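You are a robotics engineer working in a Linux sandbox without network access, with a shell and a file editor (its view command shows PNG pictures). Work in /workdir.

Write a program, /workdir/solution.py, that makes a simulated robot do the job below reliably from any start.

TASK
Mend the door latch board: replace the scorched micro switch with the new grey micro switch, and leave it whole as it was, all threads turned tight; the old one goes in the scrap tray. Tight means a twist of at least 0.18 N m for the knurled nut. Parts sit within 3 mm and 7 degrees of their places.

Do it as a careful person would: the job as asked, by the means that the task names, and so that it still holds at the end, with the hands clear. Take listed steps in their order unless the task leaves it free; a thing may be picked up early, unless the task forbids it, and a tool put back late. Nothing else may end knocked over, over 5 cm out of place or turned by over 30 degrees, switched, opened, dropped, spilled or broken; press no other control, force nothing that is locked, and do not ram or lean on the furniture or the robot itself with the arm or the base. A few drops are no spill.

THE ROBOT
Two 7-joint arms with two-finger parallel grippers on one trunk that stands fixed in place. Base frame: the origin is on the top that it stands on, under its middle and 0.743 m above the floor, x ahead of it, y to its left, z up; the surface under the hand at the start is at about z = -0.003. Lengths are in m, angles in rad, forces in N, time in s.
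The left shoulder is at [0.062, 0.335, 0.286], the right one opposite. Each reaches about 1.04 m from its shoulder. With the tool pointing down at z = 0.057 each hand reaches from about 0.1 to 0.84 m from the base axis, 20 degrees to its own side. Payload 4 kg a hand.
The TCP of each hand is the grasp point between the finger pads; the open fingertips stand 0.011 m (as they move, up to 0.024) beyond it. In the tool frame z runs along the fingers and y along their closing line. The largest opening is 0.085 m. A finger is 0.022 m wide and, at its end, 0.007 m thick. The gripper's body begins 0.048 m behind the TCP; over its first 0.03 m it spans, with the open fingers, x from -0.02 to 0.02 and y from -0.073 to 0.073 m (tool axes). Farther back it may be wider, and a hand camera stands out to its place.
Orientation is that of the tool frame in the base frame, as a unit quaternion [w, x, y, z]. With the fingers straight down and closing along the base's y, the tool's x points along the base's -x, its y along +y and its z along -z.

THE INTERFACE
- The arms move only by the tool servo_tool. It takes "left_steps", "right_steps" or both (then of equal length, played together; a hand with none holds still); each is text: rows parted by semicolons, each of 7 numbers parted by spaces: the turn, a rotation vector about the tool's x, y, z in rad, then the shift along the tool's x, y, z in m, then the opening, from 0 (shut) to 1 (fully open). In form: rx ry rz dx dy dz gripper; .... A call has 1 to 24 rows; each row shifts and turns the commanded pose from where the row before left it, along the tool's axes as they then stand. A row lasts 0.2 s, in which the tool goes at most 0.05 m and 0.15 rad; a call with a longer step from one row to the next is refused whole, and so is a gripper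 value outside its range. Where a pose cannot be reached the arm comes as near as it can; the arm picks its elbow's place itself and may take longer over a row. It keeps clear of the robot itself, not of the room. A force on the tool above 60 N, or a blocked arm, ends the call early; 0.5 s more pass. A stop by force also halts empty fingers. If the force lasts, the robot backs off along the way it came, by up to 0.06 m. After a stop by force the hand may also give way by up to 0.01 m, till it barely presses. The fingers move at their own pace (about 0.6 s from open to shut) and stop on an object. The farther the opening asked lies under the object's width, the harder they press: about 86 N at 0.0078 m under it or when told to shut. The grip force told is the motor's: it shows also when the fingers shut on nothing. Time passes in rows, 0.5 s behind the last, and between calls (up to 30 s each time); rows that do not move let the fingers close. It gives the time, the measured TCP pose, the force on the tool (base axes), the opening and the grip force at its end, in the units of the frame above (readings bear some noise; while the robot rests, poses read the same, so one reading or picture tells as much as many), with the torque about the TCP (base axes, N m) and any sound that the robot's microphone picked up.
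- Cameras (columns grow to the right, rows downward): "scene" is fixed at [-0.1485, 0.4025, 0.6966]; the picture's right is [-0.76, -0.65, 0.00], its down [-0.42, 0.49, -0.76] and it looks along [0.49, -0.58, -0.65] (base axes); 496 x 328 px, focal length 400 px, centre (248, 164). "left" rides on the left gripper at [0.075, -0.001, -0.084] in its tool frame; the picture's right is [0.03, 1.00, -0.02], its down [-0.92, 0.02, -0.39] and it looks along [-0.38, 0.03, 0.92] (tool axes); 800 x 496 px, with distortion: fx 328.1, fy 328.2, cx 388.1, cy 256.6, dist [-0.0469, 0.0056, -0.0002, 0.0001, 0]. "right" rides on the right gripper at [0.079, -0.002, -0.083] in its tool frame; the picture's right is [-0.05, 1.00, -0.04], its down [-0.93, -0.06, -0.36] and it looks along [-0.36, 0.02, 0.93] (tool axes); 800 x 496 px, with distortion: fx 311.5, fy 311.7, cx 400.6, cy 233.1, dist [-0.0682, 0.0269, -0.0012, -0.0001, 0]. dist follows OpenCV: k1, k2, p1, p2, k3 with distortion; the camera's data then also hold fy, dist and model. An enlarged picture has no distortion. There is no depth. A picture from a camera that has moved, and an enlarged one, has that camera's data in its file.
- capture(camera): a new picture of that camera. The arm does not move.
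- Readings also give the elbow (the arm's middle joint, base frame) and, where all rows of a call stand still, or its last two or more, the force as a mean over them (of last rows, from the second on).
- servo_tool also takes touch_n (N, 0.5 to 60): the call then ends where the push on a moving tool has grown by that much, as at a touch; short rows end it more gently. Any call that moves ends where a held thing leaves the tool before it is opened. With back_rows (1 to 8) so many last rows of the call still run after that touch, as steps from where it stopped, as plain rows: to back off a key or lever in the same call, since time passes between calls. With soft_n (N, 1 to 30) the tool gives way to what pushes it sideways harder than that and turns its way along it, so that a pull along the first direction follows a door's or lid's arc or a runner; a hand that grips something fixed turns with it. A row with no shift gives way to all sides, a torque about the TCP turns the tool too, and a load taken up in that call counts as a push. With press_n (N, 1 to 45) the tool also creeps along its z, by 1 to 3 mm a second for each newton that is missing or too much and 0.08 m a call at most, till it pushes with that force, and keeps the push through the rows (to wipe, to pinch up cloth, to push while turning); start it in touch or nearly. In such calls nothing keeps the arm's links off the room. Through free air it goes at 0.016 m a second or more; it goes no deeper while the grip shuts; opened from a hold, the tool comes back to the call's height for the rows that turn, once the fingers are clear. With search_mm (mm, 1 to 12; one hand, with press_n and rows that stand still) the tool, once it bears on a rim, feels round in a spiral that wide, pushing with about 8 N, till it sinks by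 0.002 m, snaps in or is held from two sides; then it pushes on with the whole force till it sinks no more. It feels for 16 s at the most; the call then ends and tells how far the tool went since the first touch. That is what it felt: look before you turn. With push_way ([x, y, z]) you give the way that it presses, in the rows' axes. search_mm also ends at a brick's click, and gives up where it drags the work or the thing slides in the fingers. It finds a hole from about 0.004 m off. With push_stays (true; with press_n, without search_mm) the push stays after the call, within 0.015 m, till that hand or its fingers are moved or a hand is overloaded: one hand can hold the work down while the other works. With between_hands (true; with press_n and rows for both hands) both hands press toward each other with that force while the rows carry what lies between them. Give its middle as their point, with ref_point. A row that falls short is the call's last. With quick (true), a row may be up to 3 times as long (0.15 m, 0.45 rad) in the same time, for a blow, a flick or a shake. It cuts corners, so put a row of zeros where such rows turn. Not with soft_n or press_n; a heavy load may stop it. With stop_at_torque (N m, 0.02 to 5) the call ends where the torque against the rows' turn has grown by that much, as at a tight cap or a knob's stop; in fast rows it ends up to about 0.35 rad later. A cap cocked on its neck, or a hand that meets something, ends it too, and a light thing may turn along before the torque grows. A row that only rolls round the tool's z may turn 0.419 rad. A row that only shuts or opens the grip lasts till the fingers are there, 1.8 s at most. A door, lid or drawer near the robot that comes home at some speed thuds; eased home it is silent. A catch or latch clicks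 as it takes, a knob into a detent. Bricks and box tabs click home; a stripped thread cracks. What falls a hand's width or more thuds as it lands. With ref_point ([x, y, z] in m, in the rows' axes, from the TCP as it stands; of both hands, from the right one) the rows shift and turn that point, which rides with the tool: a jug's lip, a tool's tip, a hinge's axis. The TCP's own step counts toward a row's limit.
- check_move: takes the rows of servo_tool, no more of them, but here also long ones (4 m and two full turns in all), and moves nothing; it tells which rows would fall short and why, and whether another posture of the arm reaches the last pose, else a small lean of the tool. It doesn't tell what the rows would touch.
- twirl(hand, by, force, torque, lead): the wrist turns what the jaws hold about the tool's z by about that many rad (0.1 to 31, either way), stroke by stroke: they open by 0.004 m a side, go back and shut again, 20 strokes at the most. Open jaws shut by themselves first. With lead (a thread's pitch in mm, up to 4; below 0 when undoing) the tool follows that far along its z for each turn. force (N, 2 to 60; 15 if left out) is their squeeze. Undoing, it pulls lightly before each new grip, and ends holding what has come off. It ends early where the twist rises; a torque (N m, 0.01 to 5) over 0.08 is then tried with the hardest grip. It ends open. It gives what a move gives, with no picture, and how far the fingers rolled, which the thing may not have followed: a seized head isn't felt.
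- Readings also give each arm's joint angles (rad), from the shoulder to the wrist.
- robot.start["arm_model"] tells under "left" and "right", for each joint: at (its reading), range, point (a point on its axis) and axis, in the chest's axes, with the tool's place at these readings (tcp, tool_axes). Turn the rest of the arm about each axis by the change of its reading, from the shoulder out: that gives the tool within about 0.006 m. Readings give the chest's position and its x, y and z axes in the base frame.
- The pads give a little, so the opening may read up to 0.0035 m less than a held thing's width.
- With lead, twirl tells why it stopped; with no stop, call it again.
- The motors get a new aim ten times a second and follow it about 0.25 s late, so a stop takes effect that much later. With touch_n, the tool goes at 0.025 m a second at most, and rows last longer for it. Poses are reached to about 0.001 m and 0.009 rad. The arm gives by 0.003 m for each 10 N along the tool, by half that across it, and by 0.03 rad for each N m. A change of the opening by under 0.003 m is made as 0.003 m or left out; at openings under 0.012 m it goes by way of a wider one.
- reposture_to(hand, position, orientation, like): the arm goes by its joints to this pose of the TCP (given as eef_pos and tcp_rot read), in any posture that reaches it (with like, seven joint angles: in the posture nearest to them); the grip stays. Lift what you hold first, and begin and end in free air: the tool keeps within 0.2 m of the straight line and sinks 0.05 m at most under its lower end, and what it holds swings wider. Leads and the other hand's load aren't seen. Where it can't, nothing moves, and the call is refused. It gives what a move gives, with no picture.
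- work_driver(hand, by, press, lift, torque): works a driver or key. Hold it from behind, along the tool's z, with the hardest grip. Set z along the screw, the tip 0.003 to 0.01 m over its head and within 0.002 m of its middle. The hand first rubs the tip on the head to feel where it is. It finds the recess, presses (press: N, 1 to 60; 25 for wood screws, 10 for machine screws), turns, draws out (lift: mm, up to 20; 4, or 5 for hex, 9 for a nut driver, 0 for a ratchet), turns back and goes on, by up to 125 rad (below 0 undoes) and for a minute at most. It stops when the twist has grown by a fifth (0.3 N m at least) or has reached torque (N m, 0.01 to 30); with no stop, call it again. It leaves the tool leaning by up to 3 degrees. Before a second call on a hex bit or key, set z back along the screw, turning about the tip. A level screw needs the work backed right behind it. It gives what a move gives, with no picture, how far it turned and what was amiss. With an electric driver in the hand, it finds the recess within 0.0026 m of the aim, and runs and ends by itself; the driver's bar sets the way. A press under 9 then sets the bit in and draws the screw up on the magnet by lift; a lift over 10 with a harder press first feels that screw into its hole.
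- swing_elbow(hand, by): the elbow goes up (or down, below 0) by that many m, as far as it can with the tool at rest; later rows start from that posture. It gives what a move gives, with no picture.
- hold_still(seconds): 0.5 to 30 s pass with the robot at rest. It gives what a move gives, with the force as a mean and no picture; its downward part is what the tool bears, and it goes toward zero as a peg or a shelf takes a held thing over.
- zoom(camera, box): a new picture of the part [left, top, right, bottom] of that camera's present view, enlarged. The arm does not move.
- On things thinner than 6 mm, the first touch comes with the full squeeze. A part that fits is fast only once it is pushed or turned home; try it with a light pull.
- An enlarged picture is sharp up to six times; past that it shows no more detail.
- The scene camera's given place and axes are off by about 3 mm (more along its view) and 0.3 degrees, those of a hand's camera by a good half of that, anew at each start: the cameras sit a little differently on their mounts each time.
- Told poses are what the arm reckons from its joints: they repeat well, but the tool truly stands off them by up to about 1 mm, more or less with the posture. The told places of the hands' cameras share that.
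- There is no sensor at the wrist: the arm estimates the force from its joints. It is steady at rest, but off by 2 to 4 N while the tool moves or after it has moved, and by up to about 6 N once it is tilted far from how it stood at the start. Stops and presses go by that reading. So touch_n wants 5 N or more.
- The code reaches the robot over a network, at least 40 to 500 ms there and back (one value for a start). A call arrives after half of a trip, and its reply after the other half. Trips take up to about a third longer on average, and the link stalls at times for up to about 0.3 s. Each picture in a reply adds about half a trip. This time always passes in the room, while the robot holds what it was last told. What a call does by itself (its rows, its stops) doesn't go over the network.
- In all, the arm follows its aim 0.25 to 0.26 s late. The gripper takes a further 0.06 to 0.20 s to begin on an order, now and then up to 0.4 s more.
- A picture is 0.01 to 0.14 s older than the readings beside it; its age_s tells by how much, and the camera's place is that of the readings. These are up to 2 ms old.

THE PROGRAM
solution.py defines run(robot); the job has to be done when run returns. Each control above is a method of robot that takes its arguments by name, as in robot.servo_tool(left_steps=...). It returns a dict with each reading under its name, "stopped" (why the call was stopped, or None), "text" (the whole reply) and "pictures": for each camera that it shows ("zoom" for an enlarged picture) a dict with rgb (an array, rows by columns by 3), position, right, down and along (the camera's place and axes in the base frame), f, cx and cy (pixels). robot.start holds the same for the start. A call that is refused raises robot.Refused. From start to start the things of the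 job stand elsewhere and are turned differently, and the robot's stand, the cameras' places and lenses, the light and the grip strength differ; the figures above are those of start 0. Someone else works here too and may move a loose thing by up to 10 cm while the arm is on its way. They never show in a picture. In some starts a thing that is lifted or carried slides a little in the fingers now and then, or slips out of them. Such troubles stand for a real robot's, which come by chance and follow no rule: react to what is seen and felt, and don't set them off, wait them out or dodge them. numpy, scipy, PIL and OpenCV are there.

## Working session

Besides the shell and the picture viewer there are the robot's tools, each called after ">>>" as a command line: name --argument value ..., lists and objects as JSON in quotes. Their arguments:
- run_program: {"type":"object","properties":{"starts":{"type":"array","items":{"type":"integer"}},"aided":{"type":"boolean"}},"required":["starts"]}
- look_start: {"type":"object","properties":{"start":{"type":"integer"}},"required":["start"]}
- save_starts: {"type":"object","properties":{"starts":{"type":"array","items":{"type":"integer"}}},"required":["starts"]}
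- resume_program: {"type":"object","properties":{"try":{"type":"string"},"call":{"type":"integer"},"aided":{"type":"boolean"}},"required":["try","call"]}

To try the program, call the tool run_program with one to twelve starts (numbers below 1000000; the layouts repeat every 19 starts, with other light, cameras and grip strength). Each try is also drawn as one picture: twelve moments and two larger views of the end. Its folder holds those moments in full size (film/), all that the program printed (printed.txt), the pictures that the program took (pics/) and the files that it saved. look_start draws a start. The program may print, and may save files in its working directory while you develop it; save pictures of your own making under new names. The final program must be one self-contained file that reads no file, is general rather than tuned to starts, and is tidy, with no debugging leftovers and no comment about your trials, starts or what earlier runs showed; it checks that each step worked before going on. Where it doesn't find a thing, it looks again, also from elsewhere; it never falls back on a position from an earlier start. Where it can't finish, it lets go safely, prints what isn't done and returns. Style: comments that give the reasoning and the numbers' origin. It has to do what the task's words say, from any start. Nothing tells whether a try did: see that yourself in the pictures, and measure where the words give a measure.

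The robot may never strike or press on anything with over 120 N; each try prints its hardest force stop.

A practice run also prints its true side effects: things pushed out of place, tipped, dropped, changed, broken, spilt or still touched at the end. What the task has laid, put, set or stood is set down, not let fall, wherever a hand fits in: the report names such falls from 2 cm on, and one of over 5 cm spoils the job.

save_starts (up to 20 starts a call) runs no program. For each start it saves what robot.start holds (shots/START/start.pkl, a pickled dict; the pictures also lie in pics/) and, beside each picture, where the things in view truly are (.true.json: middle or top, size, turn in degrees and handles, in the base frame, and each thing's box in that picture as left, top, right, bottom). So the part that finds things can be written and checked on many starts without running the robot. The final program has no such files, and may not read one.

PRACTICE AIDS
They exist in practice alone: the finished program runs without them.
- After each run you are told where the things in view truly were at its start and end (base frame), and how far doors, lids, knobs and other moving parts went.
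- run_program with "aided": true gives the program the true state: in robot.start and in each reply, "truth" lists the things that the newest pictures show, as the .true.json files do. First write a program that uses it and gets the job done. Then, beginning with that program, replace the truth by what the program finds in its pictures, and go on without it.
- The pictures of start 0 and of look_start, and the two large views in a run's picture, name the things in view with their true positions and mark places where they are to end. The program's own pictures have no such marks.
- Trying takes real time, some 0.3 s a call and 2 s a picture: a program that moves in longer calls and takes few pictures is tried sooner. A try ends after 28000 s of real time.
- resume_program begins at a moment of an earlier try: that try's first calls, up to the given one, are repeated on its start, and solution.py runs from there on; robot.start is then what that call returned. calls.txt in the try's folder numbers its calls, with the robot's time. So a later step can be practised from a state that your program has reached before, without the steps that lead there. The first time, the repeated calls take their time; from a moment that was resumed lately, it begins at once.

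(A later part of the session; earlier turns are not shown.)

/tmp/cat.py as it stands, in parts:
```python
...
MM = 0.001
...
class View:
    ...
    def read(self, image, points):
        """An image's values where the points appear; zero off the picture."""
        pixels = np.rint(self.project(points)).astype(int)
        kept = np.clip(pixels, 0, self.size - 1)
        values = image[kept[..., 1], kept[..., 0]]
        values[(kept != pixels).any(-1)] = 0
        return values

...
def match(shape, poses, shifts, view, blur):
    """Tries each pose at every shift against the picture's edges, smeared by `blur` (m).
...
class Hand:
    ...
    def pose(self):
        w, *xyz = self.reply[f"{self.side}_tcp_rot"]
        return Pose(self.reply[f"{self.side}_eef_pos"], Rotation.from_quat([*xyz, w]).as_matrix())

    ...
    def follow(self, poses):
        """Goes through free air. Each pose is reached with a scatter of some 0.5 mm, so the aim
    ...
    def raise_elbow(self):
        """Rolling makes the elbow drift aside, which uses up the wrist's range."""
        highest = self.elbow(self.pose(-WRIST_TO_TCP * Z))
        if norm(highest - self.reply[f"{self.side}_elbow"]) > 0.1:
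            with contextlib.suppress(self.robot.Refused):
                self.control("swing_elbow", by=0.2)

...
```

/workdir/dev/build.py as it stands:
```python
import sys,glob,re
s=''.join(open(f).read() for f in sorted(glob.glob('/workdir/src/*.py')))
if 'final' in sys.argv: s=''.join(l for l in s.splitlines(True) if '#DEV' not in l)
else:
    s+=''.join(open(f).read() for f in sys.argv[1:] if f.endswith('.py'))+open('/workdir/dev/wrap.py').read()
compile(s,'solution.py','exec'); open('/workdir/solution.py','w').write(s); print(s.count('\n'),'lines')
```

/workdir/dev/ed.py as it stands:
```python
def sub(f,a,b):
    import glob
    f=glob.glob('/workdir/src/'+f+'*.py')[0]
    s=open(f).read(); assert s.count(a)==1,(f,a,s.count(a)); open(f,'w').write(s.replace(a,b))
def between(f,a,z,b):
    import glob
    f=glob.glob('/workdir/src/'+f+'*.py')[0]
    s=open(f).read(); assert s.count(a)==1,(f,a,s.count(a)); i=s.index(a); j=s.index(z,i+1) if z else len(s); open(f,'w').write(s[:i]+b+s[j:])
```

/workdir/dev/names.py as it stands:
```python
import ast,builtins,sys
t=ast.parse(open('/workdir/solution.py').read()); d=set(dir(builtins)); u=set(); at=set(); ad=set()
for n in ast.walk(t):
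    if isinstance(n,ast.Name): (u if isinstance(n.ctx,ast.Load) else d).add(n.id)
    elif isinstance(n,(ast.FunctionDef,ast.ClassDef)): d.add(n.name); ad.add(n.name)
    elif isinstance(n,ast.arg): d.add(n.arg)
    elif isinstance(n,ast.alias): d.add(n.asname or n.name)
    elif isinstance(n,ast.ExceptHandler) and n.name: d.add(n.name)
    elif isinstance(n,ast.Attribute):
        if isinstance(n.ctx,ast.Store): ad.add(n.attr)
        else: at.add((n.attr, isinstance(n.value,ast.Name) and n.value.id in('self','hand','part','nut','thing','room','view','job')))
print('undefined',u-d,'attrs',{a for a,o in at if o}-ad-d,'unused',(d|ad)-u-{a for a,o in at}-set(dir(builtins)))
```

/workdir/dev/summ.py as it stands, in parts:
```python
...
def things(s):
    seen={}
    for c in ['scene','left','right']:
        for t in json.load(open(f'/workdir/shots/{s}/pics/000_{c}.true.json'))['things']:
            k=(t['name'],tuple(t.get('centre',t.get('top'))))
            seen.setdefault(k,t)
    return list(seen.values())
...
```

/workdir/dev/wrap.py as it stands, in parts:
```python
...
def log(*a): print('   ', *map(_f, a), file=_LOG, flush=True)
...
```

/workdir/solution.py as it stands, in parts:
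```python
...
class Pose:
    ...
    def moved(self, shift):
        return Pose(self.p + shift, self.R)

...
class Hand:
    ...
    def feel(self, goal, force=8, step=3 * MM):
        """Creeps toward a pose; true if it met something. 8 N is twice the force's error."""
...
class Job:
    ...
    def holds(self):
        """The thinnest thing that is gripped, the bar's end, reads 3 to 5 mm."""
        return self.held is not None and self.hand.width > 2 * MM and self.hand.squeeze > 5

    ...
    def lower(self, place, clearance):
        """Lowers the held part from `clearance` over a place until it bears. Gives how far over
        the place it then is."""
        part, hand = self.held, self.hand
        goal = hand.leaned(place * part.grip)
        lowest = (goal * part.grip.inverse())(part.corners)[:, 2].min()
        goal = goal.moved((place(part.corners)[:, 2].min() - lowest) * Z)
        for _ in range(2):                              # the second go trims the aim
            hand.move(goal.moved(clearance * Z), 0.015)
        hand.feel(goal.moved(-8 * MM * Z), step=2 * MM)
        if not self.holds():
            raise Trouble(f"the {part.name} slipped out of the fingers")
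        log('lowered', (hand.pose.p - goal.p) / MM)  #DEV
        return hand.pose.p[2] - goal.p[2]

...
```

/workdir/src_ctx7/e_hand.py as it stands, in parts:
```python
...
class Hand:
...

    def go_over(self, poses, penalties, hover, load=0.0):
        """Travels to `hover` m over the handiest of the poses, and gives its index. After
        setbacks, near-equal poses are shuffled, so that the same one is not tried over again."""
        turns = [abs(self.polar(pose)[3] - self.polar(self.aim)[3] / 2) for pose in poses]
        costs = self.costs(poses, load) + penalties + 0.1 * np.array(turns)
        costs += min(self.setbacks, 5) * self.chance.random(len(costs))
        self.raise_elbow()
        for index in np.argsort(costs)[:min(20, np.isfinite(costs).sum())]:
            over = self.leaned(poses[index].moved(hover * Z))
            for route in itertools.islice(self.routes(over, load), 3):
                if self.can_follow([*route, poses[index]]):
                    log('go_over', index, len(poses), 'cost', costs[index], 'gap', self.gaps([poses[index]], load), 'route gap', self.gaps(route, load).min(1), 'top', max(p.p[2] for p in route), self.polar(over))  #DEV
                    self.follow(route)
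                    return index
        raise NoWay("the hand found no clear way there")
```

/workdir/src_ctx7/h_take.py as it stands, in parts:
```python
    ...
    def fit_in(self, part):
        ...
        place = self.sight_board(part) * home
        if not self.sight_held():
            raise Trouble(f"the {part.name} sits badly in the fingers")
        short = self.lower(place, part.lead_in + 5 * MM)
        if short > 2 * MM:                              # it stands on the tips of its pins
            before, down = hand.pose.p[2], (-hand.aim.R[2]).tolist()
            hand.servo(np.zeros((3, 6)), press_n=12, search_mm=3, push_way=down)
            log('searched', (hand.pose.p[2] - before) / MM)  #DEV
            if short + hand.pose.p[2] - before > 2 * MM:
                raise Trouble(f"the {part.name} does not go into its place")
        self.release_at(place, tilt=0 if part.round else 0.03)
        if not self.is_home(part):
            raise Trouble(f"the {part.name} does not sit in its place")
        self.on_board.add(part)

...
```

```bash
cd /workdir; f=runs/032_start209/log.txt; for n in $(grep -n "SETBACK.*blocked" $f | cut -d: -f1); do sed -n "$((n-9)),$((n+6))p" $f | cut -c1-290; echo; done; grep -c "leant" runs/0{26,28,29,32}_start*/log.txt 2>/dev/null | grep -v ":0"
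```

```text
729 t1531 servo l 3 0.00  [133.9 14.8 52.6] F [3.1 -2.3 -1.3] Tz 0.0 w 0.0231 52.8 q3,7 [0.02 -0.34] el [0.26 0.11 0.59] 
    held first nut score 0.90 [0.112 0.014 0.036] [0.32 -0.03 0.07] [0 -0 -0] ERR [-0.1 0.2 0.2] yaw -175.8/-88.0 tilt 90.5/90
    home cost inf
    go_over 129 300 cost 10.8 gap [-0.002 0.029] route gap [0.023 0.031] top 0.102 [0.401 -1.401 0.048 -0.66 -0.549 -0.705]
732 t1539 servo l 24 0.00  [127.9 -61.6 102.5] F [4.8 0.8 4.8] Tz -0.37 w 0.0231 53.2 q3,7 [-1.21 1.95] el [0.44 0.33 0.46] 
733 t1541 servo l 4 0.00  [132 -65.1 48.7] F [1.7 -1.5 3.1] Tz -0.14 w 0.0231 52.8 q3,7 [-1.13 2.07] el [0.47 0.32 0.37] ['the left upper arm leant on something, up to 53 N', 'hardest press of base, trunk or arm so far: 53 N']
    held first nut score 0.99 [0.124 -0.08 0.027] [0.23 -0.02 -0.11] [0 0.01 0] ERR [0 0.4 -0.3] yaw -118.1/80.0 tilt 0.8/1
    bare? 3 0
736 t1544 servo l 2 0.00  [134 -65 46.7] F [1.7 0.2 2.7] Tz -0.05 w 0.0231 52.8 q3,7 [-1.12 2.07] el [0.47 0.32 0.37] ['the left upper arm leant on something, up to 68 N', 'hardest press of base, trunk or arm so far: 66 N', 'stops so far: 1', 'stopped in row 2 (left hand): the arm was bloc
    SETBACK Trouble('stopped in row 2 (left hand): the arm was blocked (upper arm on something outside); the commanded pose is now the measured one') attempt><lambda>>fit_in>park>_lower2>lower>move>follow
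737 t1545 servo l 3 0.00  [134.1 -65 46.7] F [1.7 0 2.9] Tz -0.05 w 0.0231 53.2 q3,7 [-1.12 2.07] el [0.47 0.32 0.37] ['the left upper arm leant on something, up to 12 N', 'hardest press of base, trunk or arm so far: 66 N', 'stops so far: 1']
738 t1547 servo l 4 0.00  [133.3 -64.8 76] F [2.9 0.5 1.7] Tz -0.19 w 0.0231 53.0 q3,7 [-1.17 2.03] el [0.46 0.33 0.41] ['the left upper arm leant on something, up to 11 N', 'hardest press of base, trunk or arm so far: 66 N', 'stops so far: 1']
    held first nut score 0.97 [0.126 -0.08 0.054] [0.1 -0.01 -0.08] [0 0 0] ERR [-0.5 -0.5 -0.2] yaw -118.1/80.0 tilt 1.3/2
740 t1553 swing l 1  {'by': 0.2} [133.2 -65 76.2] F [2 -0.7 2.4] Tz -0.05 w 0.0231 52.5 q3,7 [-0.3 0.3] el [0.32 0.17 0.58] ['hardest press of base, trunk or arm so far: 66 N', 'stops so far: 1']
    go_over 285 300 cost 10.76 gap [-0.002 0.065] route gap [0.028 0.054] top 0.102 [0.443 -0.966 0.048 2.045 0.788 0.4]
742 t1560 servo l 24 0.00  [235.8 -56.9 101.6] F [-1.2 -4 0.2] Tz 0.38 w 0.0231 53.0 q3,7 [-0.26 -1.51] el [0.16 0.13 0.64] ['hardest press of base, trunk or arm so far: 66 N', 'stops so far: 1']

800 check left hand would fall short: row 4, 5, 6, 7, 8, 18, 19, 20, 21 (row 4: the arm would meet the other arm; short by 0.006 m and 0.0 rad; another posture of the arm reaches the last pose)
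801 check left hand would fall short: row 17, 18, 19, 20, 21 (row 17: the arm would meet the robot's body; short by 0.011 m and 0.035 rad; another posture of the arm reaches the last pose)
802 check left hand would fall short: row 14, 15, 16, 17, 18, 19, 20, 21, 22 (row 14: the arm would meet the other arm; short by 0.005 m and 0.052 rad; another posture of the arm reaches the last pose)
803 check left hand would fall short: row 3, 4, 19, 20, 21, 22 (row 3: the arm would meet the other arm; short by 0.005 m and 0.0 rad; another posture of the arm reaches the last pose)
804 check left hand would fall short: row 19, 20, 21, 22 (row 19: the arm would meet the robot's body; short by 0.006 m and 0.017 rad; another posture of the arm reaches the last pose)
805 check left hand would fall short: row 7, 8, 9, 10, 11 (row 7: the arm would meet the other arm; short by 0.004 m and 0.017 rad; another posture of the arm reaches the last pose)
806 check left hand would fall short: row 5, 6, 7 (row 5: the arm would meet the other arm; short by 0.007 m and 0.0 rad; another posture of the arm reaches the last pose)
    go_over 126 144 cost 38.98 gap [0.032 0.01] route gap [0.055 0.004] top 0.1978 [0.707 -1.462 0.052 1.111 -0.63 -0.036]
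808 t1679 servo l 24 0.40  [143.8 -283.3 197.3] F [-0.1 -1.5 -0.5] Tz 0.12 w 0.0343 0.1 q3,7 [0.17 -0.64] el [0.18 0.02 0.54] ['hardest press of base, trunk or arm so far: 66 N', 'stops so far: 2', "stopped in row 20 (left hand): the arm was blocked (arm near the robot's body); the command
    SETBACK Trouble("stopped in row 20 (left hand): the arm was blocked (arm near the robot's body); the commanded pose is now the measured one") attempt><lambda>>fit_in>take>go_over>follow
809 t1681 servo l 3 0.40  [144.9 -283 197.4] F [1.6 -1.5 -1.1] Tz 0.13 w 0.0343 0.0 q3,7 [0.17 -0.64] el [0.18 0.02 0.54] ['hardest press of base, trunk or arm so far: 66 N', 'stops so far: 2']
810 t1683 servo l 2 0.54  [144.9 -282.9 197.3] F [1.5 -1.6 -1.2] Tz 0.12 w 0.0463 0.1 q3,7 [0.17 -0.64] el [0.18 0.02 0.54] ['hardest press of base, trunk or arm so far: 66 N', 'stops so far: 2']
811 t1685 servo l 5 0.54  [144.6 -283.1 228] F [-0.8 -1.6 1.5] Tz 0.06 w 0.0463 0.1 q3,7 [0.17 -0.68] el [0.18 0.02 0.55] ['hardest press of base, trunk or arm so far: 66 N', 'stops so far: 2']
    go_over 46 135 cost 1.815 gap [0.115 0.063] route gap [0.085 0.01] top 0.2276 [0.673 -1.316 0.198 -0.664 -0.143 -0.183]
813 t1691 servo l 21 1.00  [230.6 -321 197.2] F [2.1 -2.7 1.1] Tz 0.07 w 0.0853 0.0 q3,7 [0.06 0.82] el [0.16 0.03 0.57] ['hardest press of base, trunk or arm so far: 66 N', 'stops so far: 2']
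    recognise second nut score 0.84 [0.125 -0.374 0.012] [0.87 0.84 0.44 0.43] ERR [-1.1 -0 0.3] yaw -169.9/-112.0 tilt 180.0/180

runs/032_start209/log.txt:4
```

```bash
cd /workdir && f=runs/032_start201/log.txt; for n in $(grep -n "SETBACK.*does not go" $f | cut -d: -f1); do sed -n "$((n-13)),$((n))p" $f | cut -c1-330; echo; done
```

```text
437 t889 servo l 4 0.00  [261.1 -147.3 67.1] F [0.2 1.6 0.6] Tz 0.24 w 0.018 71.9 q3,7 [0.43 -0.9] el [0.11 0.04 0.58] 
    held new switch score 0.81 [0.258 -0.147 0.042] [0.24 -0.44 0.22] [0 0.01 -0.03] ERR [-0.6 -0.6 0.1] yaw -175.6/-175.0 tilt 15.7/16
    home cost 0
    go_over 0 1 cost 0.6014 gap [0.032 0.188] route gap [0.035 0.173] top 0.06712 [0.526 -1.162 0.064 1.214 -0.26 0.085]
440 t892 servo l 6 0.00  [269.3 -152.8 64.1] F [-0.6 0.7 0.6] Tz 0.15 w 0.018 71.4 q3,7 [0.31 -0.72] el [0.19 0.04 0.56] 
    board near new switch score 0.91 [0.259 -0.153 -0.006] [-0.28 0.06 -0.18] 
    held new switch score 0.90 [0.259 -0.153 0.041] [-0.3 -0.16 0.35] [0.01 -0 -0.01] ERR [-1.1 -0.5 0.3] yaw -175.0/-175.0 tilt 0.6/0
443 t894 servo l 3 0.00  [268.9 -152.7 43.7] F [-1.5 1 -0.1] Tz 0.44 w 0.018 71.4 q3,7 [0.29 -0.69] el [0.19 0.03 0.55] 
444 t896 servo l 2 0.00  [268.9 -152.8 44.1] F [-1.5 1 -0.1] Tz 0.45 w 0.018 71.6 q3,7 [0.29 -0.69] el [0.19 0.03 0.55] 
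445 t898 servo l 10 0.00 {'touch_n': 8} [268.8 -152.8 35.9] F [-1.8 2.6 2.5] Tz 0.51 w 0.018 72.1 q3,7 [0.29 -0.69] el [0.19 0.03 0.55] ['TOUCH']
    lowered [-0.426 -0.027 3.117]
446 t915 servo l 3 0.00 {'press_n': 12, 'search_mm': 3} [267.8 -152.8 35.7] F [4.3 -0.5 1.5] Tz 0.48 w 0.018 71.7 q3,7 [0.29 -0.71] el [0.18 0.03 0.55] ['the left tool went since the first touch: [-0.0012, 0.0002, -0.0002]']
    searched -0.2
    SETBACK Trouble('the new switch does not go into its place') attempt><lambda>>fit_in

492 t981 servo l 4 0.00  [160.7 -160.6 63.4] F [-0.4 1.6 -0.9] Tz 0.05 w 0.0076 71.3 q3,7 [-0.03 0.11] el [0.13 0.06 0.6] 
    held keeper bar score 0.94 [0.161 -0.16 0.034] [-0.05 0.08 -2.22] [-0 -0.02 -0] ERR [-0.3 0.4 1.9] yaw -85.6/-86.0 tilt 1.4/0
    home cost 0
    go_over 0 1 cost 0.02496 gap [0.035 0.14] route gap [0.035 0.061] top 0.102 [0.522 -1.179 0.089 -0.313 -0.004 -0.023]
495 t985 servo l 8 0.00  [259.3 -153 88.6] F [1.6 0.5 1.2] Tz 0.11 w 0.0076 71.7 q3,7 [-0.03 0.3] el [0.18 0.08 0.6] 
    board near keeper bar score 0.72 [0.26 -0.153 -0.006] [0.26 0.26 -0.18] 
    held keeper bar score 0.95 [0.26 -0.154 0.06] [0.19 -0.06 -0.34] [-0 0 0] ERR [-0.3 0.3 1.9] yaw -85.9/-86.0 tilt 0.3/1
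498 t988 servo l 3 0.00  [259.7 -152 68.5] F [1.4 0.7 1.9] Tz 0.2 w 0.0076 71.6 q3,7 [-0.03 0.3] el [0.18 0.07 0.59] 
499 t989 servo l 2 0.00  [259.6 -152 68.6] F [1.3 0.7 2.1] Tz 0.2 w 0.0076 71.9 q3,7 [-0.03 0.3] el [0.18 0.07 0.59] 
500 t992 servo l 15 0.00 {'touch_n': 8} [259.4 -153.1 50.9] F [0.2 0.2 2.7] Tz 0.28 w 0.0076 71.7 q3,7 [-0.02 0.29] el [0.18 0.06 0.58] ['TOUCH']
    lowered [-0.205 -0.859 2.741]
501 t1010 servo l 3 0.00 {'press_n': 12, 'search_mm': 3} [259.1 -151.4 50.3] F [-0.3 1.1 6.9] Tz 0.17 w 0.0076 71.9 q3,7 [-0.03 0.26] el [0.18 0.06 0.59] ['the left tool went since the first touch: [-0.0005, 0.0015, -0.0008]']
    searched -0.6
    SETBACK Trouble('the keeper bar does not go into its place') attempt><lambda>>fit_in
```

```bash
cd /workdir && python3 - <<'E'
import re,glob,numpy as np
for f in sorted(glob.glob('runs/02[89]_start*/log.txt')+glob.glob('runs/03[012]_start*/log.txt')):
    R=[]
    for l in open(f):
        m=re.match(r'(\d+) t\d+ servo l (\d+).*q3,7 \[(\S+) (\S+)\] el \[(\S+) (\S+) (\S+)\]',l)
        if m: R.append([float(x) for x in m.groups()])
    R=np.array(R); i=R[:,6].argsort()[:1][0]
    print(f[5:17],'min el z %.2f call %d rows %d q3 %.2f'%(R[i,6],R[i,0],R[i,1],R[i,2]),' max|q3| %.2f'%abs(R[:,2]).max(),'n(z<0.48)',(R[:,6]<0.48).sum(),'swings',open(f).read().count('swing l'))
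E
```

```text
028_start101 min el z 0.41 call 54 rows 2 q3 -1.52  max|q3| 1.57 n(z<0.48) 8 swings 5
028_start104 min el z 0.42 call 141 rows 2 q3 -1.13  max|q3| 1.42 n(z<0.48) 147 swings 5
028_start201 min el z 0.42 call 161 rows 2 q3 -1.22  max|q3| 1.40 n(z<0.48) 69 swings 4
028_start202 min el z 0.49 call 54 rows 2 q3 -1.26  max|q3| 1.59 n(z<0.48) 0 swings 3
028_start203 min el z 0.51 call 142 rows 2 q3 -1.45  max|q3| 1.53 n(z<0.48) 0 swings 4
028_start204 min el z 0.40 call 308 rows 2 q3 -0.30  max|q3| 1.70 n(z<0.48) 12 swings 4
028_start206 min el z 0.40 call 210 rows 2 q3 0.09  max|q3| 1.34 n(z<0.48) 150 swings 4
028_start209 min el z 0.42 call 137 rows 7 q3 -1.32  max|q3| 1.55 n(z<0.48) 6 swings 5
029_start204 min el z 0.40 call 245 rows 1 q3 -0.28  max|q3| 1.70 n(z<0.48) 11 swings 2
029_start210 min el z 0.44 call 138 rows 2 q3 -1.12  max|q3| 1.42 n(z<0.48) 42 swings 3
029_start211 min el z 0.45 call 154 rows 3 q3 -1.09  max|q3| 1.40 n(z<0.48) 60 swings 6
029_start212 min el z 0.44 call 138 rows 2 q3 -1.04  max|q3| 1.41 n(z<0.48) 128 swings 7
029_start213 min el z 0.39 call 331 rows 14 q3 -0.04  max|q3| 1.06 n(z<0.48) 7 swings 2
029_start214 min el z 0.38 call 365 rows 7 q3 0.73  max|q3| 1.31 n(z<0.48) 6 swings 4
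029_start215 min el z 0.44 call 54 rows 6 q3 -1.44  max|q3| 1.50 n(z<0.48) 7 swings 4
029_start216 min el z 0.38 call 710 rows 8 q3 -0.04  max|q3| 1.48 n(z<0.48) 86 swings 12
029_start217 min el z 0.39 call 249 rows 2 q3 -0.16  max|q3| 1.35 n(z<0.48) 152 swings 2
029_start218 min el z 0.42 call 140 rows 7 q3 -1.14  max|q3| 1.41 n(z<0.48) 128 swings 5
030_start210 min el z 0.42 call 137 rows 7 q3 -1.22  max|q3| 1.36 n(z<0.48) 19 swings 5
030_start211 min el z 0.42 call 59 rows 7 q3 -1.48  max|q3| 1.70 n(z<0.48) 20 swings 4
030_start212 min el z 0.44 call 137 rows 6 q3 -1.05  max|q3| 1.43 n(z<0.48) 55 swings 4
030_start213 min el z 0.39 call 492 rows 2 q3 0.32  max|q3| 1.04 n(z<0.48) 6 swings 4
030_start216 min el z 0.40 call 220 rows 2 q3 0.38  max|q3| 1.39 n(z<0.48) 96 swings 2
030_start217 min el z 0.39 call 399 rows 1 q3 0.00  max|q3| 1.42 n(z<0.48) 82 swings 6
031_start203 min el z 0.42 call 857 rows 13 q3 -1.95  max|q3| 2.89 n(z<0.48) 2 swings 35
031_start214 min el z 0.34 call 627 rows 2 q3 -1.57  max|q3| 1.61 n(z<0.48) 26 swings 9
031_start215 min el z 0.41 call 944 rows 17 q3 -0.36  max|q3| 1.80 n(z<0.48) 13 swings 31
031_start217 min el z 0.38 call 1890 rows 6 q3 0.70  max|q3| 1.40 n(z<0.48) 190 swings 24
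031_start218 min el z 0.35 call 726 rows 2 q3 -1.04  max|q3| 1.43 n(z<0.48) 151 swings 12
032_start201 min el z 0.42 call 177 rows 2 q3 -1.46  max|q3| 1.50 n(z<0.48) 44 swings 4
032_start203 min el z 0.47 call 155 rows 7 q3 -1.53  max|q3| 1.62 n(z<0.48) 6 swings 10
032_start209 min el z 0.30 call 1040 rows 2 q3 -0.87  max|q3| 1.43 n(z<0.48) 60 swings 16
032_start215 min el z 0.32 call 619 rows 2 q3 -0.92  max|q3| 1.53 n(z<0.48) 24 swings 11
032_start217 min el z 0.40 call 460 rows 14 q3 -0.10  max|q3| 1.42 n(z<0.48) 153 swings 10
```

```bash
cd /workdir && python3 - <<'E'
exec(open('/workdir/dev/ed.py').read())
sub('e','''    def go_over(self, poses''','''    def travel(self, route):
        """A tool that leans far and turns drags the elbow down among the tall things. It therefore
        goes in short legs, and the elbow is raised after each."""
        if route[-1].R[2, 2] < -0.9:
            self.follow(route)
            return
        for first in range(0, len(route) - 1, 8):
            self.follow(route[first:first + 9])
            self.raise_elbow()

    def go_over(self, poses''')
sub('e','''                    self.follow(route)
                    return index''','''                    self.travel(route)
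                    return index''')
sub('h','''            if short + hand.pose.p[2] - before > 2 * MM:''','''            if short + hand.pose.p[2] - before > part.lead_in / 2:''')
E
f=runs/032_start215/log.txt; n=$(grep -n "SETBACK.*drop at lower first" $f | cut -d: -f1); sed -n "$n,\$p" $f | grep -v " servo \| swing \|go_over\| check \|bare?\|lowered" | cut -c1-200 | head -70
```

```text
    SETBACK Trouble('drop at lower first nut') attempt><lambda>>fit_in>_lower2
    comb first nut score 0.84 [0.206 -0.061 0.011] 
    comb first nut score 0.47 [0.197 -0.017 0.008] 
    comb first nut score 0.46 [0.047 -0.01 0.014] 
    comb first nut score 0.69 [0.242 0.102 0.014] 
    comb first nut score 0.66 [0.283 0.091 0.014] 
    comb2 first nut score 0.88 [0.206 -0.061 0.008] [0.88 0.86 0.87 0.83 0.88] 
    sight first nut score 0.72 [0.205 -0.061 0.008] [-0.71 -0.12 -0.21] 
    SETBACK Trouble('the fingers met something over the first nut') attempt><lambda>>fit_in>take
    comb first nut score 0.89 [0.205 -0.061 0.01] 
    comb2 first nut score 0.68 [0.206 -0.061 0.026] [0.67 0.65 0.66 0.62 0.65 0.65 0.68] 
    sight first nut score 0.65 [0.206 -0.061 0.026] [0.54 -0.03 0.07] 
    held first nut score 0.81 [0.205 -0.062 0.054] [0.01 -0.01 -0.15] [0 0 -0] ERR [1.4 0.4 -0.8] yaw 18.3/-21.0 tilt 179.1/180
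    home cost inf
    held first nut score 0.82 [0.12 -0 0.042] [0.16 -0.01 -0.24] [0 -0.01 -0] ERR [-1.5 -1.4 -0.8] yaw -124.4/-164.0 tilt 179.7/179
    sight first nut score 0.87 [0.12 0.001 0.012] [0.98 0.92 0.09] 
    sight first nut score 0.87 [0.121 0.002 0.012] [0.44 0.33 0.34] 
    held first nut score 0.88 [0.12 0.002 0.039] [-0.48 0.1 0.09] [0 0.04 0] ERR [0.1 -0.1 -0.6] yaw -124.1/-163.0 tilt 177.2/176
    home cost inf
    held first nut score 0.77 [0.3 -0.093 0.037] [-0.26 -0.01 0.48] [0 -0.01 -0] ERR [-0.3 -1.5 -0.5] yaw -112.7/-7.0 tilt 89.5/88
    sight first nut score 0.36 [0.302 -0.092 0.007] [0.72 0.42 -0.65] ERR [2.7 1.1 -0.7] yaw -104.9/-4.0 tilt 90.0/90
    sight first nut score 0.43 [0.3 -0.092 0.007] [-1.5 -0.14 -0.32] ERR [2 0.8 -1.1] yaw -98.3/-4.0 tilt 90.0/90
    held first nut score 0.83 [0.299 -0.094 0.035] [-1.98 -0.19 -0.59] [0 0.03 0] ERR [-0.8 -1.1 -0.8] yaw 85.8/-7.0 tilt 91.6/90
    home cost inf
    held first nut score 0.84 [0.183 0.046 0.038] [-0.36 -0.06 0.23] [-0 0.02 -0] ERR [-1 -1.2 -0.8] yaw 59.8/-34.0 tilt 91.1/89
    sight first nut score 0.76 [0.184 0.047 0.007] [-0.46 -0.22 -0.5] ERR [-0.3 -0.8 -0.6] yaw -123.2/-33.0 tilt 90.0/90
    sight first nut score 0.93 [0.184 0.048 0.008] [0.54 1.29 0.52] ERR [0.2 0.5 -0.1] yaw -123.2/-33.0 tilt 90.0/90
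    held first nut score 0.88 [0.184 0.047 0.036] [-0.04 -0.02 -0.11] [0 0 -0] ERR [0 1 -0.2] yaw -46.8/-33.0 tilt 90.0/90
    home cost inf
    held first nut score 0.99 [0.14 0.02 0.027] [0.27 -0.03 -0.22] [0 0.01 -0] ERR [-0.4 -0.1 -0.7] yaw -124.3/-70.0 tilt 2.6/3
    sight first nut score 0.94 [0.141 0.021 -0.004] [1.2 1.91 -0.16] ERR [-0.1 0.3 -0] yaw -124.4/-70.0 tilt 0.0/0
    SETBACK Trouble('no grasp of the first nut suits its place') attempt><lambda>>fit_in
    sight first nut score 0.85 [0.141 0.021 -0.003] [-0.3 -0.23 0.42] ERR [-0.4 0.1 0.4] yaw -124.4/-70.0 tilt 0.0/0
    held first nut score 0.88 [0.14 0.021 0.025] [-0.25 -0.05 0.32] [0 0 -0] ERR [-0.7 0.4 -0.9] yaw 145.4/-70.0 tilt 0.2/0
    home cost 0
    board near first nut score 0.38 [0.183 -0.129 -0.002] [-0.34 0.04 1.23] 
    held first nut score 0.89 [0.189 -0.053 0.061] [-0.1 0.03 0.12] [-0 -0 0] ERR [-0.3 -1.1 -0.6] yaw -94.7/49.0 tilt 0.1/0
    searched -5.4
    SETBACK Trouble('the first nut does not go into its place') attempt><lambda>>fit_in
    held first nut score 0.88 [0.191 -0.053 0.064] [-0.03 0.02 -0.01] [-0 -0 -0] ERR [-0.9 -0.7 -1] yaw -94.1/50.0 tilt 0.5/1
    held first nut score 0.91 [0.22 0.04 0.026] [-0.03 -0.02 0.04] [0 0 -0] ERR [-0.9 -0.7 -1.1] yaw -154.2/-10.0 tilt 0.2/0
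    sight first nut score 0.90 [0.221 0.04 -0.003] [0.12 0.07 -0.01] ERR [-0.3 -0.2 0.1] yaw -154.4/-11.0 tilt 0.0/0
    sight first nut score 0.90 [0.221 0.04 -0.004] [-0.12 -0.01 -0.1] ERR [-0.4 -0.2 0] yaw -154.4/-11.0 tilt 0.0/0
    held first nut score 0.91 [0.221 0.039 0.024] [-0.08 -0.05 0.12] [0 -0 -0] ERR [-0.2 -0.6 -0.9] yaw -154.3/-11.0 tilt 0.1/0
    home cost 0
    board near first nut score 0.68 [0.183 -0.13 -0.003] [0 -0.77 0.61] 
    held first nut score 0.98 [0.189 -0.053 0.061] [-0.12 -0.03 0.15] [0 -0 0] ERR [-1 0.1 -0.8] yaw 130.9/-85.0 tilt 0.1/0
    sight first nut score 0.89 [0.189 -0.054 0.03] [-0.33 0.2 -1.69] ERR [0 0.3 0.4] yaw 130.5/-86.0 tilt 0.0/0
    sight second nut score 0.85 [0.08 -0.18 -0.003] [0.1 0.15 -0.02] ERR [-0.7 0.1 0.2] yaw -34.4/-142.0 tilt 0.0/0
    held second nut score 0.89 [0.08 -0.18 0.024] [-0.39 -0.04 0.42] [0 -0 -0] ERR [-0.8 0.2 -1.1] yaw 145.8/-142.0 tilt 0.1/0
    home cost 0
    board near second nut score 0.50 [0.183 -0.13 -0.003] [0.28 -0.23 0.2] 
    held second nut score 0.89 [0.177 -0.205 0.062] [-1 -0.06 -1.22] [0 -0.01 -0] ERR [-1.1 1.3 -1.3] yaw 130.8/-157.0 tilt 0.6/0
    sight second nut score 0.92 [0.177 -0.206 0.03] [0.02 0.08 -1.3] ERR [-1 0.1 0.4] yaw 131.1/-157.0 tilt 0.0/0
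    sight scrap tray score 1.00 [0.275 0.142 -0.003] [0.5 -1.04 -0.04] ERR [0.3 -0.3 -0.2] yaw 72.8/-107.0 tilt 0.0/0
    sight scorched switch score 0.91 [0.275 0.147 0.001] [-0.45 -0.01 0.09] ERR [-0 -0.4 -0.3] yaw -107.4/-107.0 tilt 0.0/0
    cpu 98.43
```

```bash
cd /workdir && f=runs/032_start215/log.txt; n=$(grep -n "SETBACK.*does not go" $f | cut -d: -f1); sed -n "$((n-10)),${n}p" $f | cut -c1-300; grep -h -B1 -A2 "press_n': 12" runs/02[89]*/log.txt runs/03*/log.txt | grep "lowered\|searched" | paste - - | cut -c1-100; grep -h "board near" runs/02[89]*/log.txt | awk '{print $3,$4,$6}' | sort -k3 -n | head -8
```

```text
    go_over 0 16 cost 0.5609 gap [0.035 0.08] route gap [0.035 0.055] top 0.102 [0.404 -1.245 0.092 2.74 -0.001 -0.004]
690 t1116 servo l 21 0.00  [188.9 -52.8 91.9] F [0.1 -1.1 -0.3] Tz 0.35 w 0.022 88.4 q3,7 [1 -1.97] el [-0.02 0.06 0.6] 
    board near first nut score 0.38 [0.183 -0.129 -0.002] [-0.34 0.04 1.23] 
    held first nut score 0.89 [0.189 -0.053 0.061] [-0.1 0.03 0.12] [-0 -0 0] ERR [-0.3 -1.1 -0.6] yaw -94.7/49.0 tilt 0.1/0
693 t1118 servo l 3 0.00  [188.4 -52.7 73.2] F [-0.6 -0.6 -0.9] Tz 0.28 w 0.022 88.9 q3,7 [0.96 -1.94] el [-0.02 0.05 0.59] 
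694 t1118 servo l 2 0.00  [188.4 -52.9 73.4] F [-0.6 -0.6 -0.8] Tz 0.28 w 0.022 88.7 q3,7 [0.96 -1.94] el [-0.02 0.05 0.59] 
695 t1120 servo l 9 0.00 {'touch_n': 8} [188.5 -52.8 71.5] F [0 -1.1 0.8] Tz 0.27 w 0.022 88.6 q3,7 [0.96 -1.94] el [-0.02 0.05 0.59] ['TOUCH']
    lowered [-0.288 0.006 8.119]
696 t1125 servo l 3 0.00 {'press_n': 12, 'search_mm': 3} [191.9 -52.8 66.1] F [-0.5 -0.8 -1.5] Tz 0.34 w 0.022 89.0 q3,7 [0.94 -1.92] el [-0.01 0.05 0.59] ['the left tool went since the first touch: [0.0033, 0.0001, -0.0054]', 'stopped in row 3 (left hand): it sank and bears again, or is held from t
    searched -5.4
    SETBACK Trouble('the first nut does not go into its place') attempt><lambda>>fit_in
    lowered [0.13 0.01 2.095]	    searched -3.3
    lowered [-0.15 -0.153 3.007]	    searched -1.9
    lowered [0.071 -0.042 3.09]	    searched -3.4
    lowered [0.528 -0.256 3.98]	    searched -4
    lowered [0.261 -0.302 2.859]	    searched -1.3
    lowered [0.147 -0.19 2.478]	    searched -2.7
    lowered [0.093 0.357 2.894]	    searched -3.6
    lowered [0.619 -0.512 3.679]	    searched -5.7
    lowered [-0.128 0.44 2.234]	    searched -3.1
    lowered [-0.199 -0.478 2.888]	    searched -3.4
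    lowered [-0.043 -0.353 3.318]	    searched -3.5
    lowered [-0.302 -0.295 2.373]	    searched -4.6
    lowered [0.381 -0.092 2.414]	    searched -1.3
    lowered [0.213 -0.371 2.561]	    searched -4.4
    lowered [0.455 -0.097 4.98]	    searched -4.9
    lowered [0.071 -0.288 3.103]	    searched -5.1
    lowered [0.965 -0.005 4.163]	    searched -5
    lowered [0.181 0.218 2.523]	    searched -3.3
    lowered [-0.119 -0.634 2.835]	    searched -0.7
    lowered [0.3 0.265 3.29]	    searched -3.7
    lowered [-0.375 -0.026 3.492]	    searched -4.1
    lowered [-0.037 0.204 2.222]	    searched -4.5
    lowered [0.001 -0.061 3.051]	    searched -4.7
    lowered [-0.017 0.116 2.613]	    searched -4.7
    lowered [-0.028 0.188 2.861]	    searched -3.4
    lowered [0.612 -0.327 5.01]	    searched -0.3
    lowered [-0.426 -0.027 3.117]	    searched -0.2
    lowered [-0.205 -0.859 2.741]	    searched -0.6
    lowered [0.285 0.167 2.099]	    searched -3.4
    lowered [-0.03 0.328 3.539]	    searched -3.9
    lowered [0.718 -1.146 2.724]	    searched -4.4
    lowered [-0.288 0.006 8.119]	    searched -5.4
first nut 0.51
second nut 0.52
second nut 0.54
second nut 0.55
first nut 0.56
second nut 0.56
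second nut 0.56
first nut 0.57
```

```bash
cd /workdir && python3 - <<'E'
exec(open('/workdir/dev/ed.py').read())
sub('h','''        hand.feel(goal.moved(-8 * MM * Z), step=2 * MM)
''','''        for _ in range(2):                              # a touch right at the outset is doubtful
            hand.feel(goal.moved(-8 * MM * Z), step=2 * MM)
            if hand.pose.p[2] - goal.p[2] < clearance - 3 * MM or not self.holds():
                break
''')
E
python3 dev/build.py final && python3 dev/names.py; cp solution.py dev/final_b.py; awk 'length>100' solution.py | wc -l; grep -n "DEV\|log(\|shown(\|truth\|open(" solution.py; python3 -c "import solution"; head -40 solution.py
```

```text
2013 lines
undefined set() attrs set() unused {'_', '__mul__', '__call__'}
0
361:        shade = np.log(self.blurred(1).mean(-1) + 4)
405:    logs = np.log(np.asarray(rgb) + 4.0)
"""Mends the door latch board: the scorched micro switch is replaced by the new grey one.

The three switches sit on pins under a keeper bar, which two knurled nuts hold on studs. The left
hand unscrews the nuts, lays them and the bar on the mat, sets the scorched switch in the scrap
tray, puts the new one on its pins, puts bar and nuts back and turns the nuts tight.

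The cameras give no depth, so things are found as patches on the green mat and then measured by
fitting their outlines to the edges in enlarged pictures. Each part is measured again right before
it is taken, while it is held and after it is let go. A step that fails is tried anew from what
is then seen.
"""

import collections
import contextlib
import copy
import functools
import itertools

import cv2
import numpy as np
from scipy import ndimage
from scipy.spatial.transform import Rotation

MM = 0.001
X, Y, Z = np.eye(3)


class Trouble(Exception):
    """A step did not work; the text says which."""


class NoWay(Trouble):
    """The hand cannot get there; nothing has moved."""


class Lost(Trouble):
    """A thing is nowhere on the bench."""


# ---------------------------------------------------------------- geometry
```

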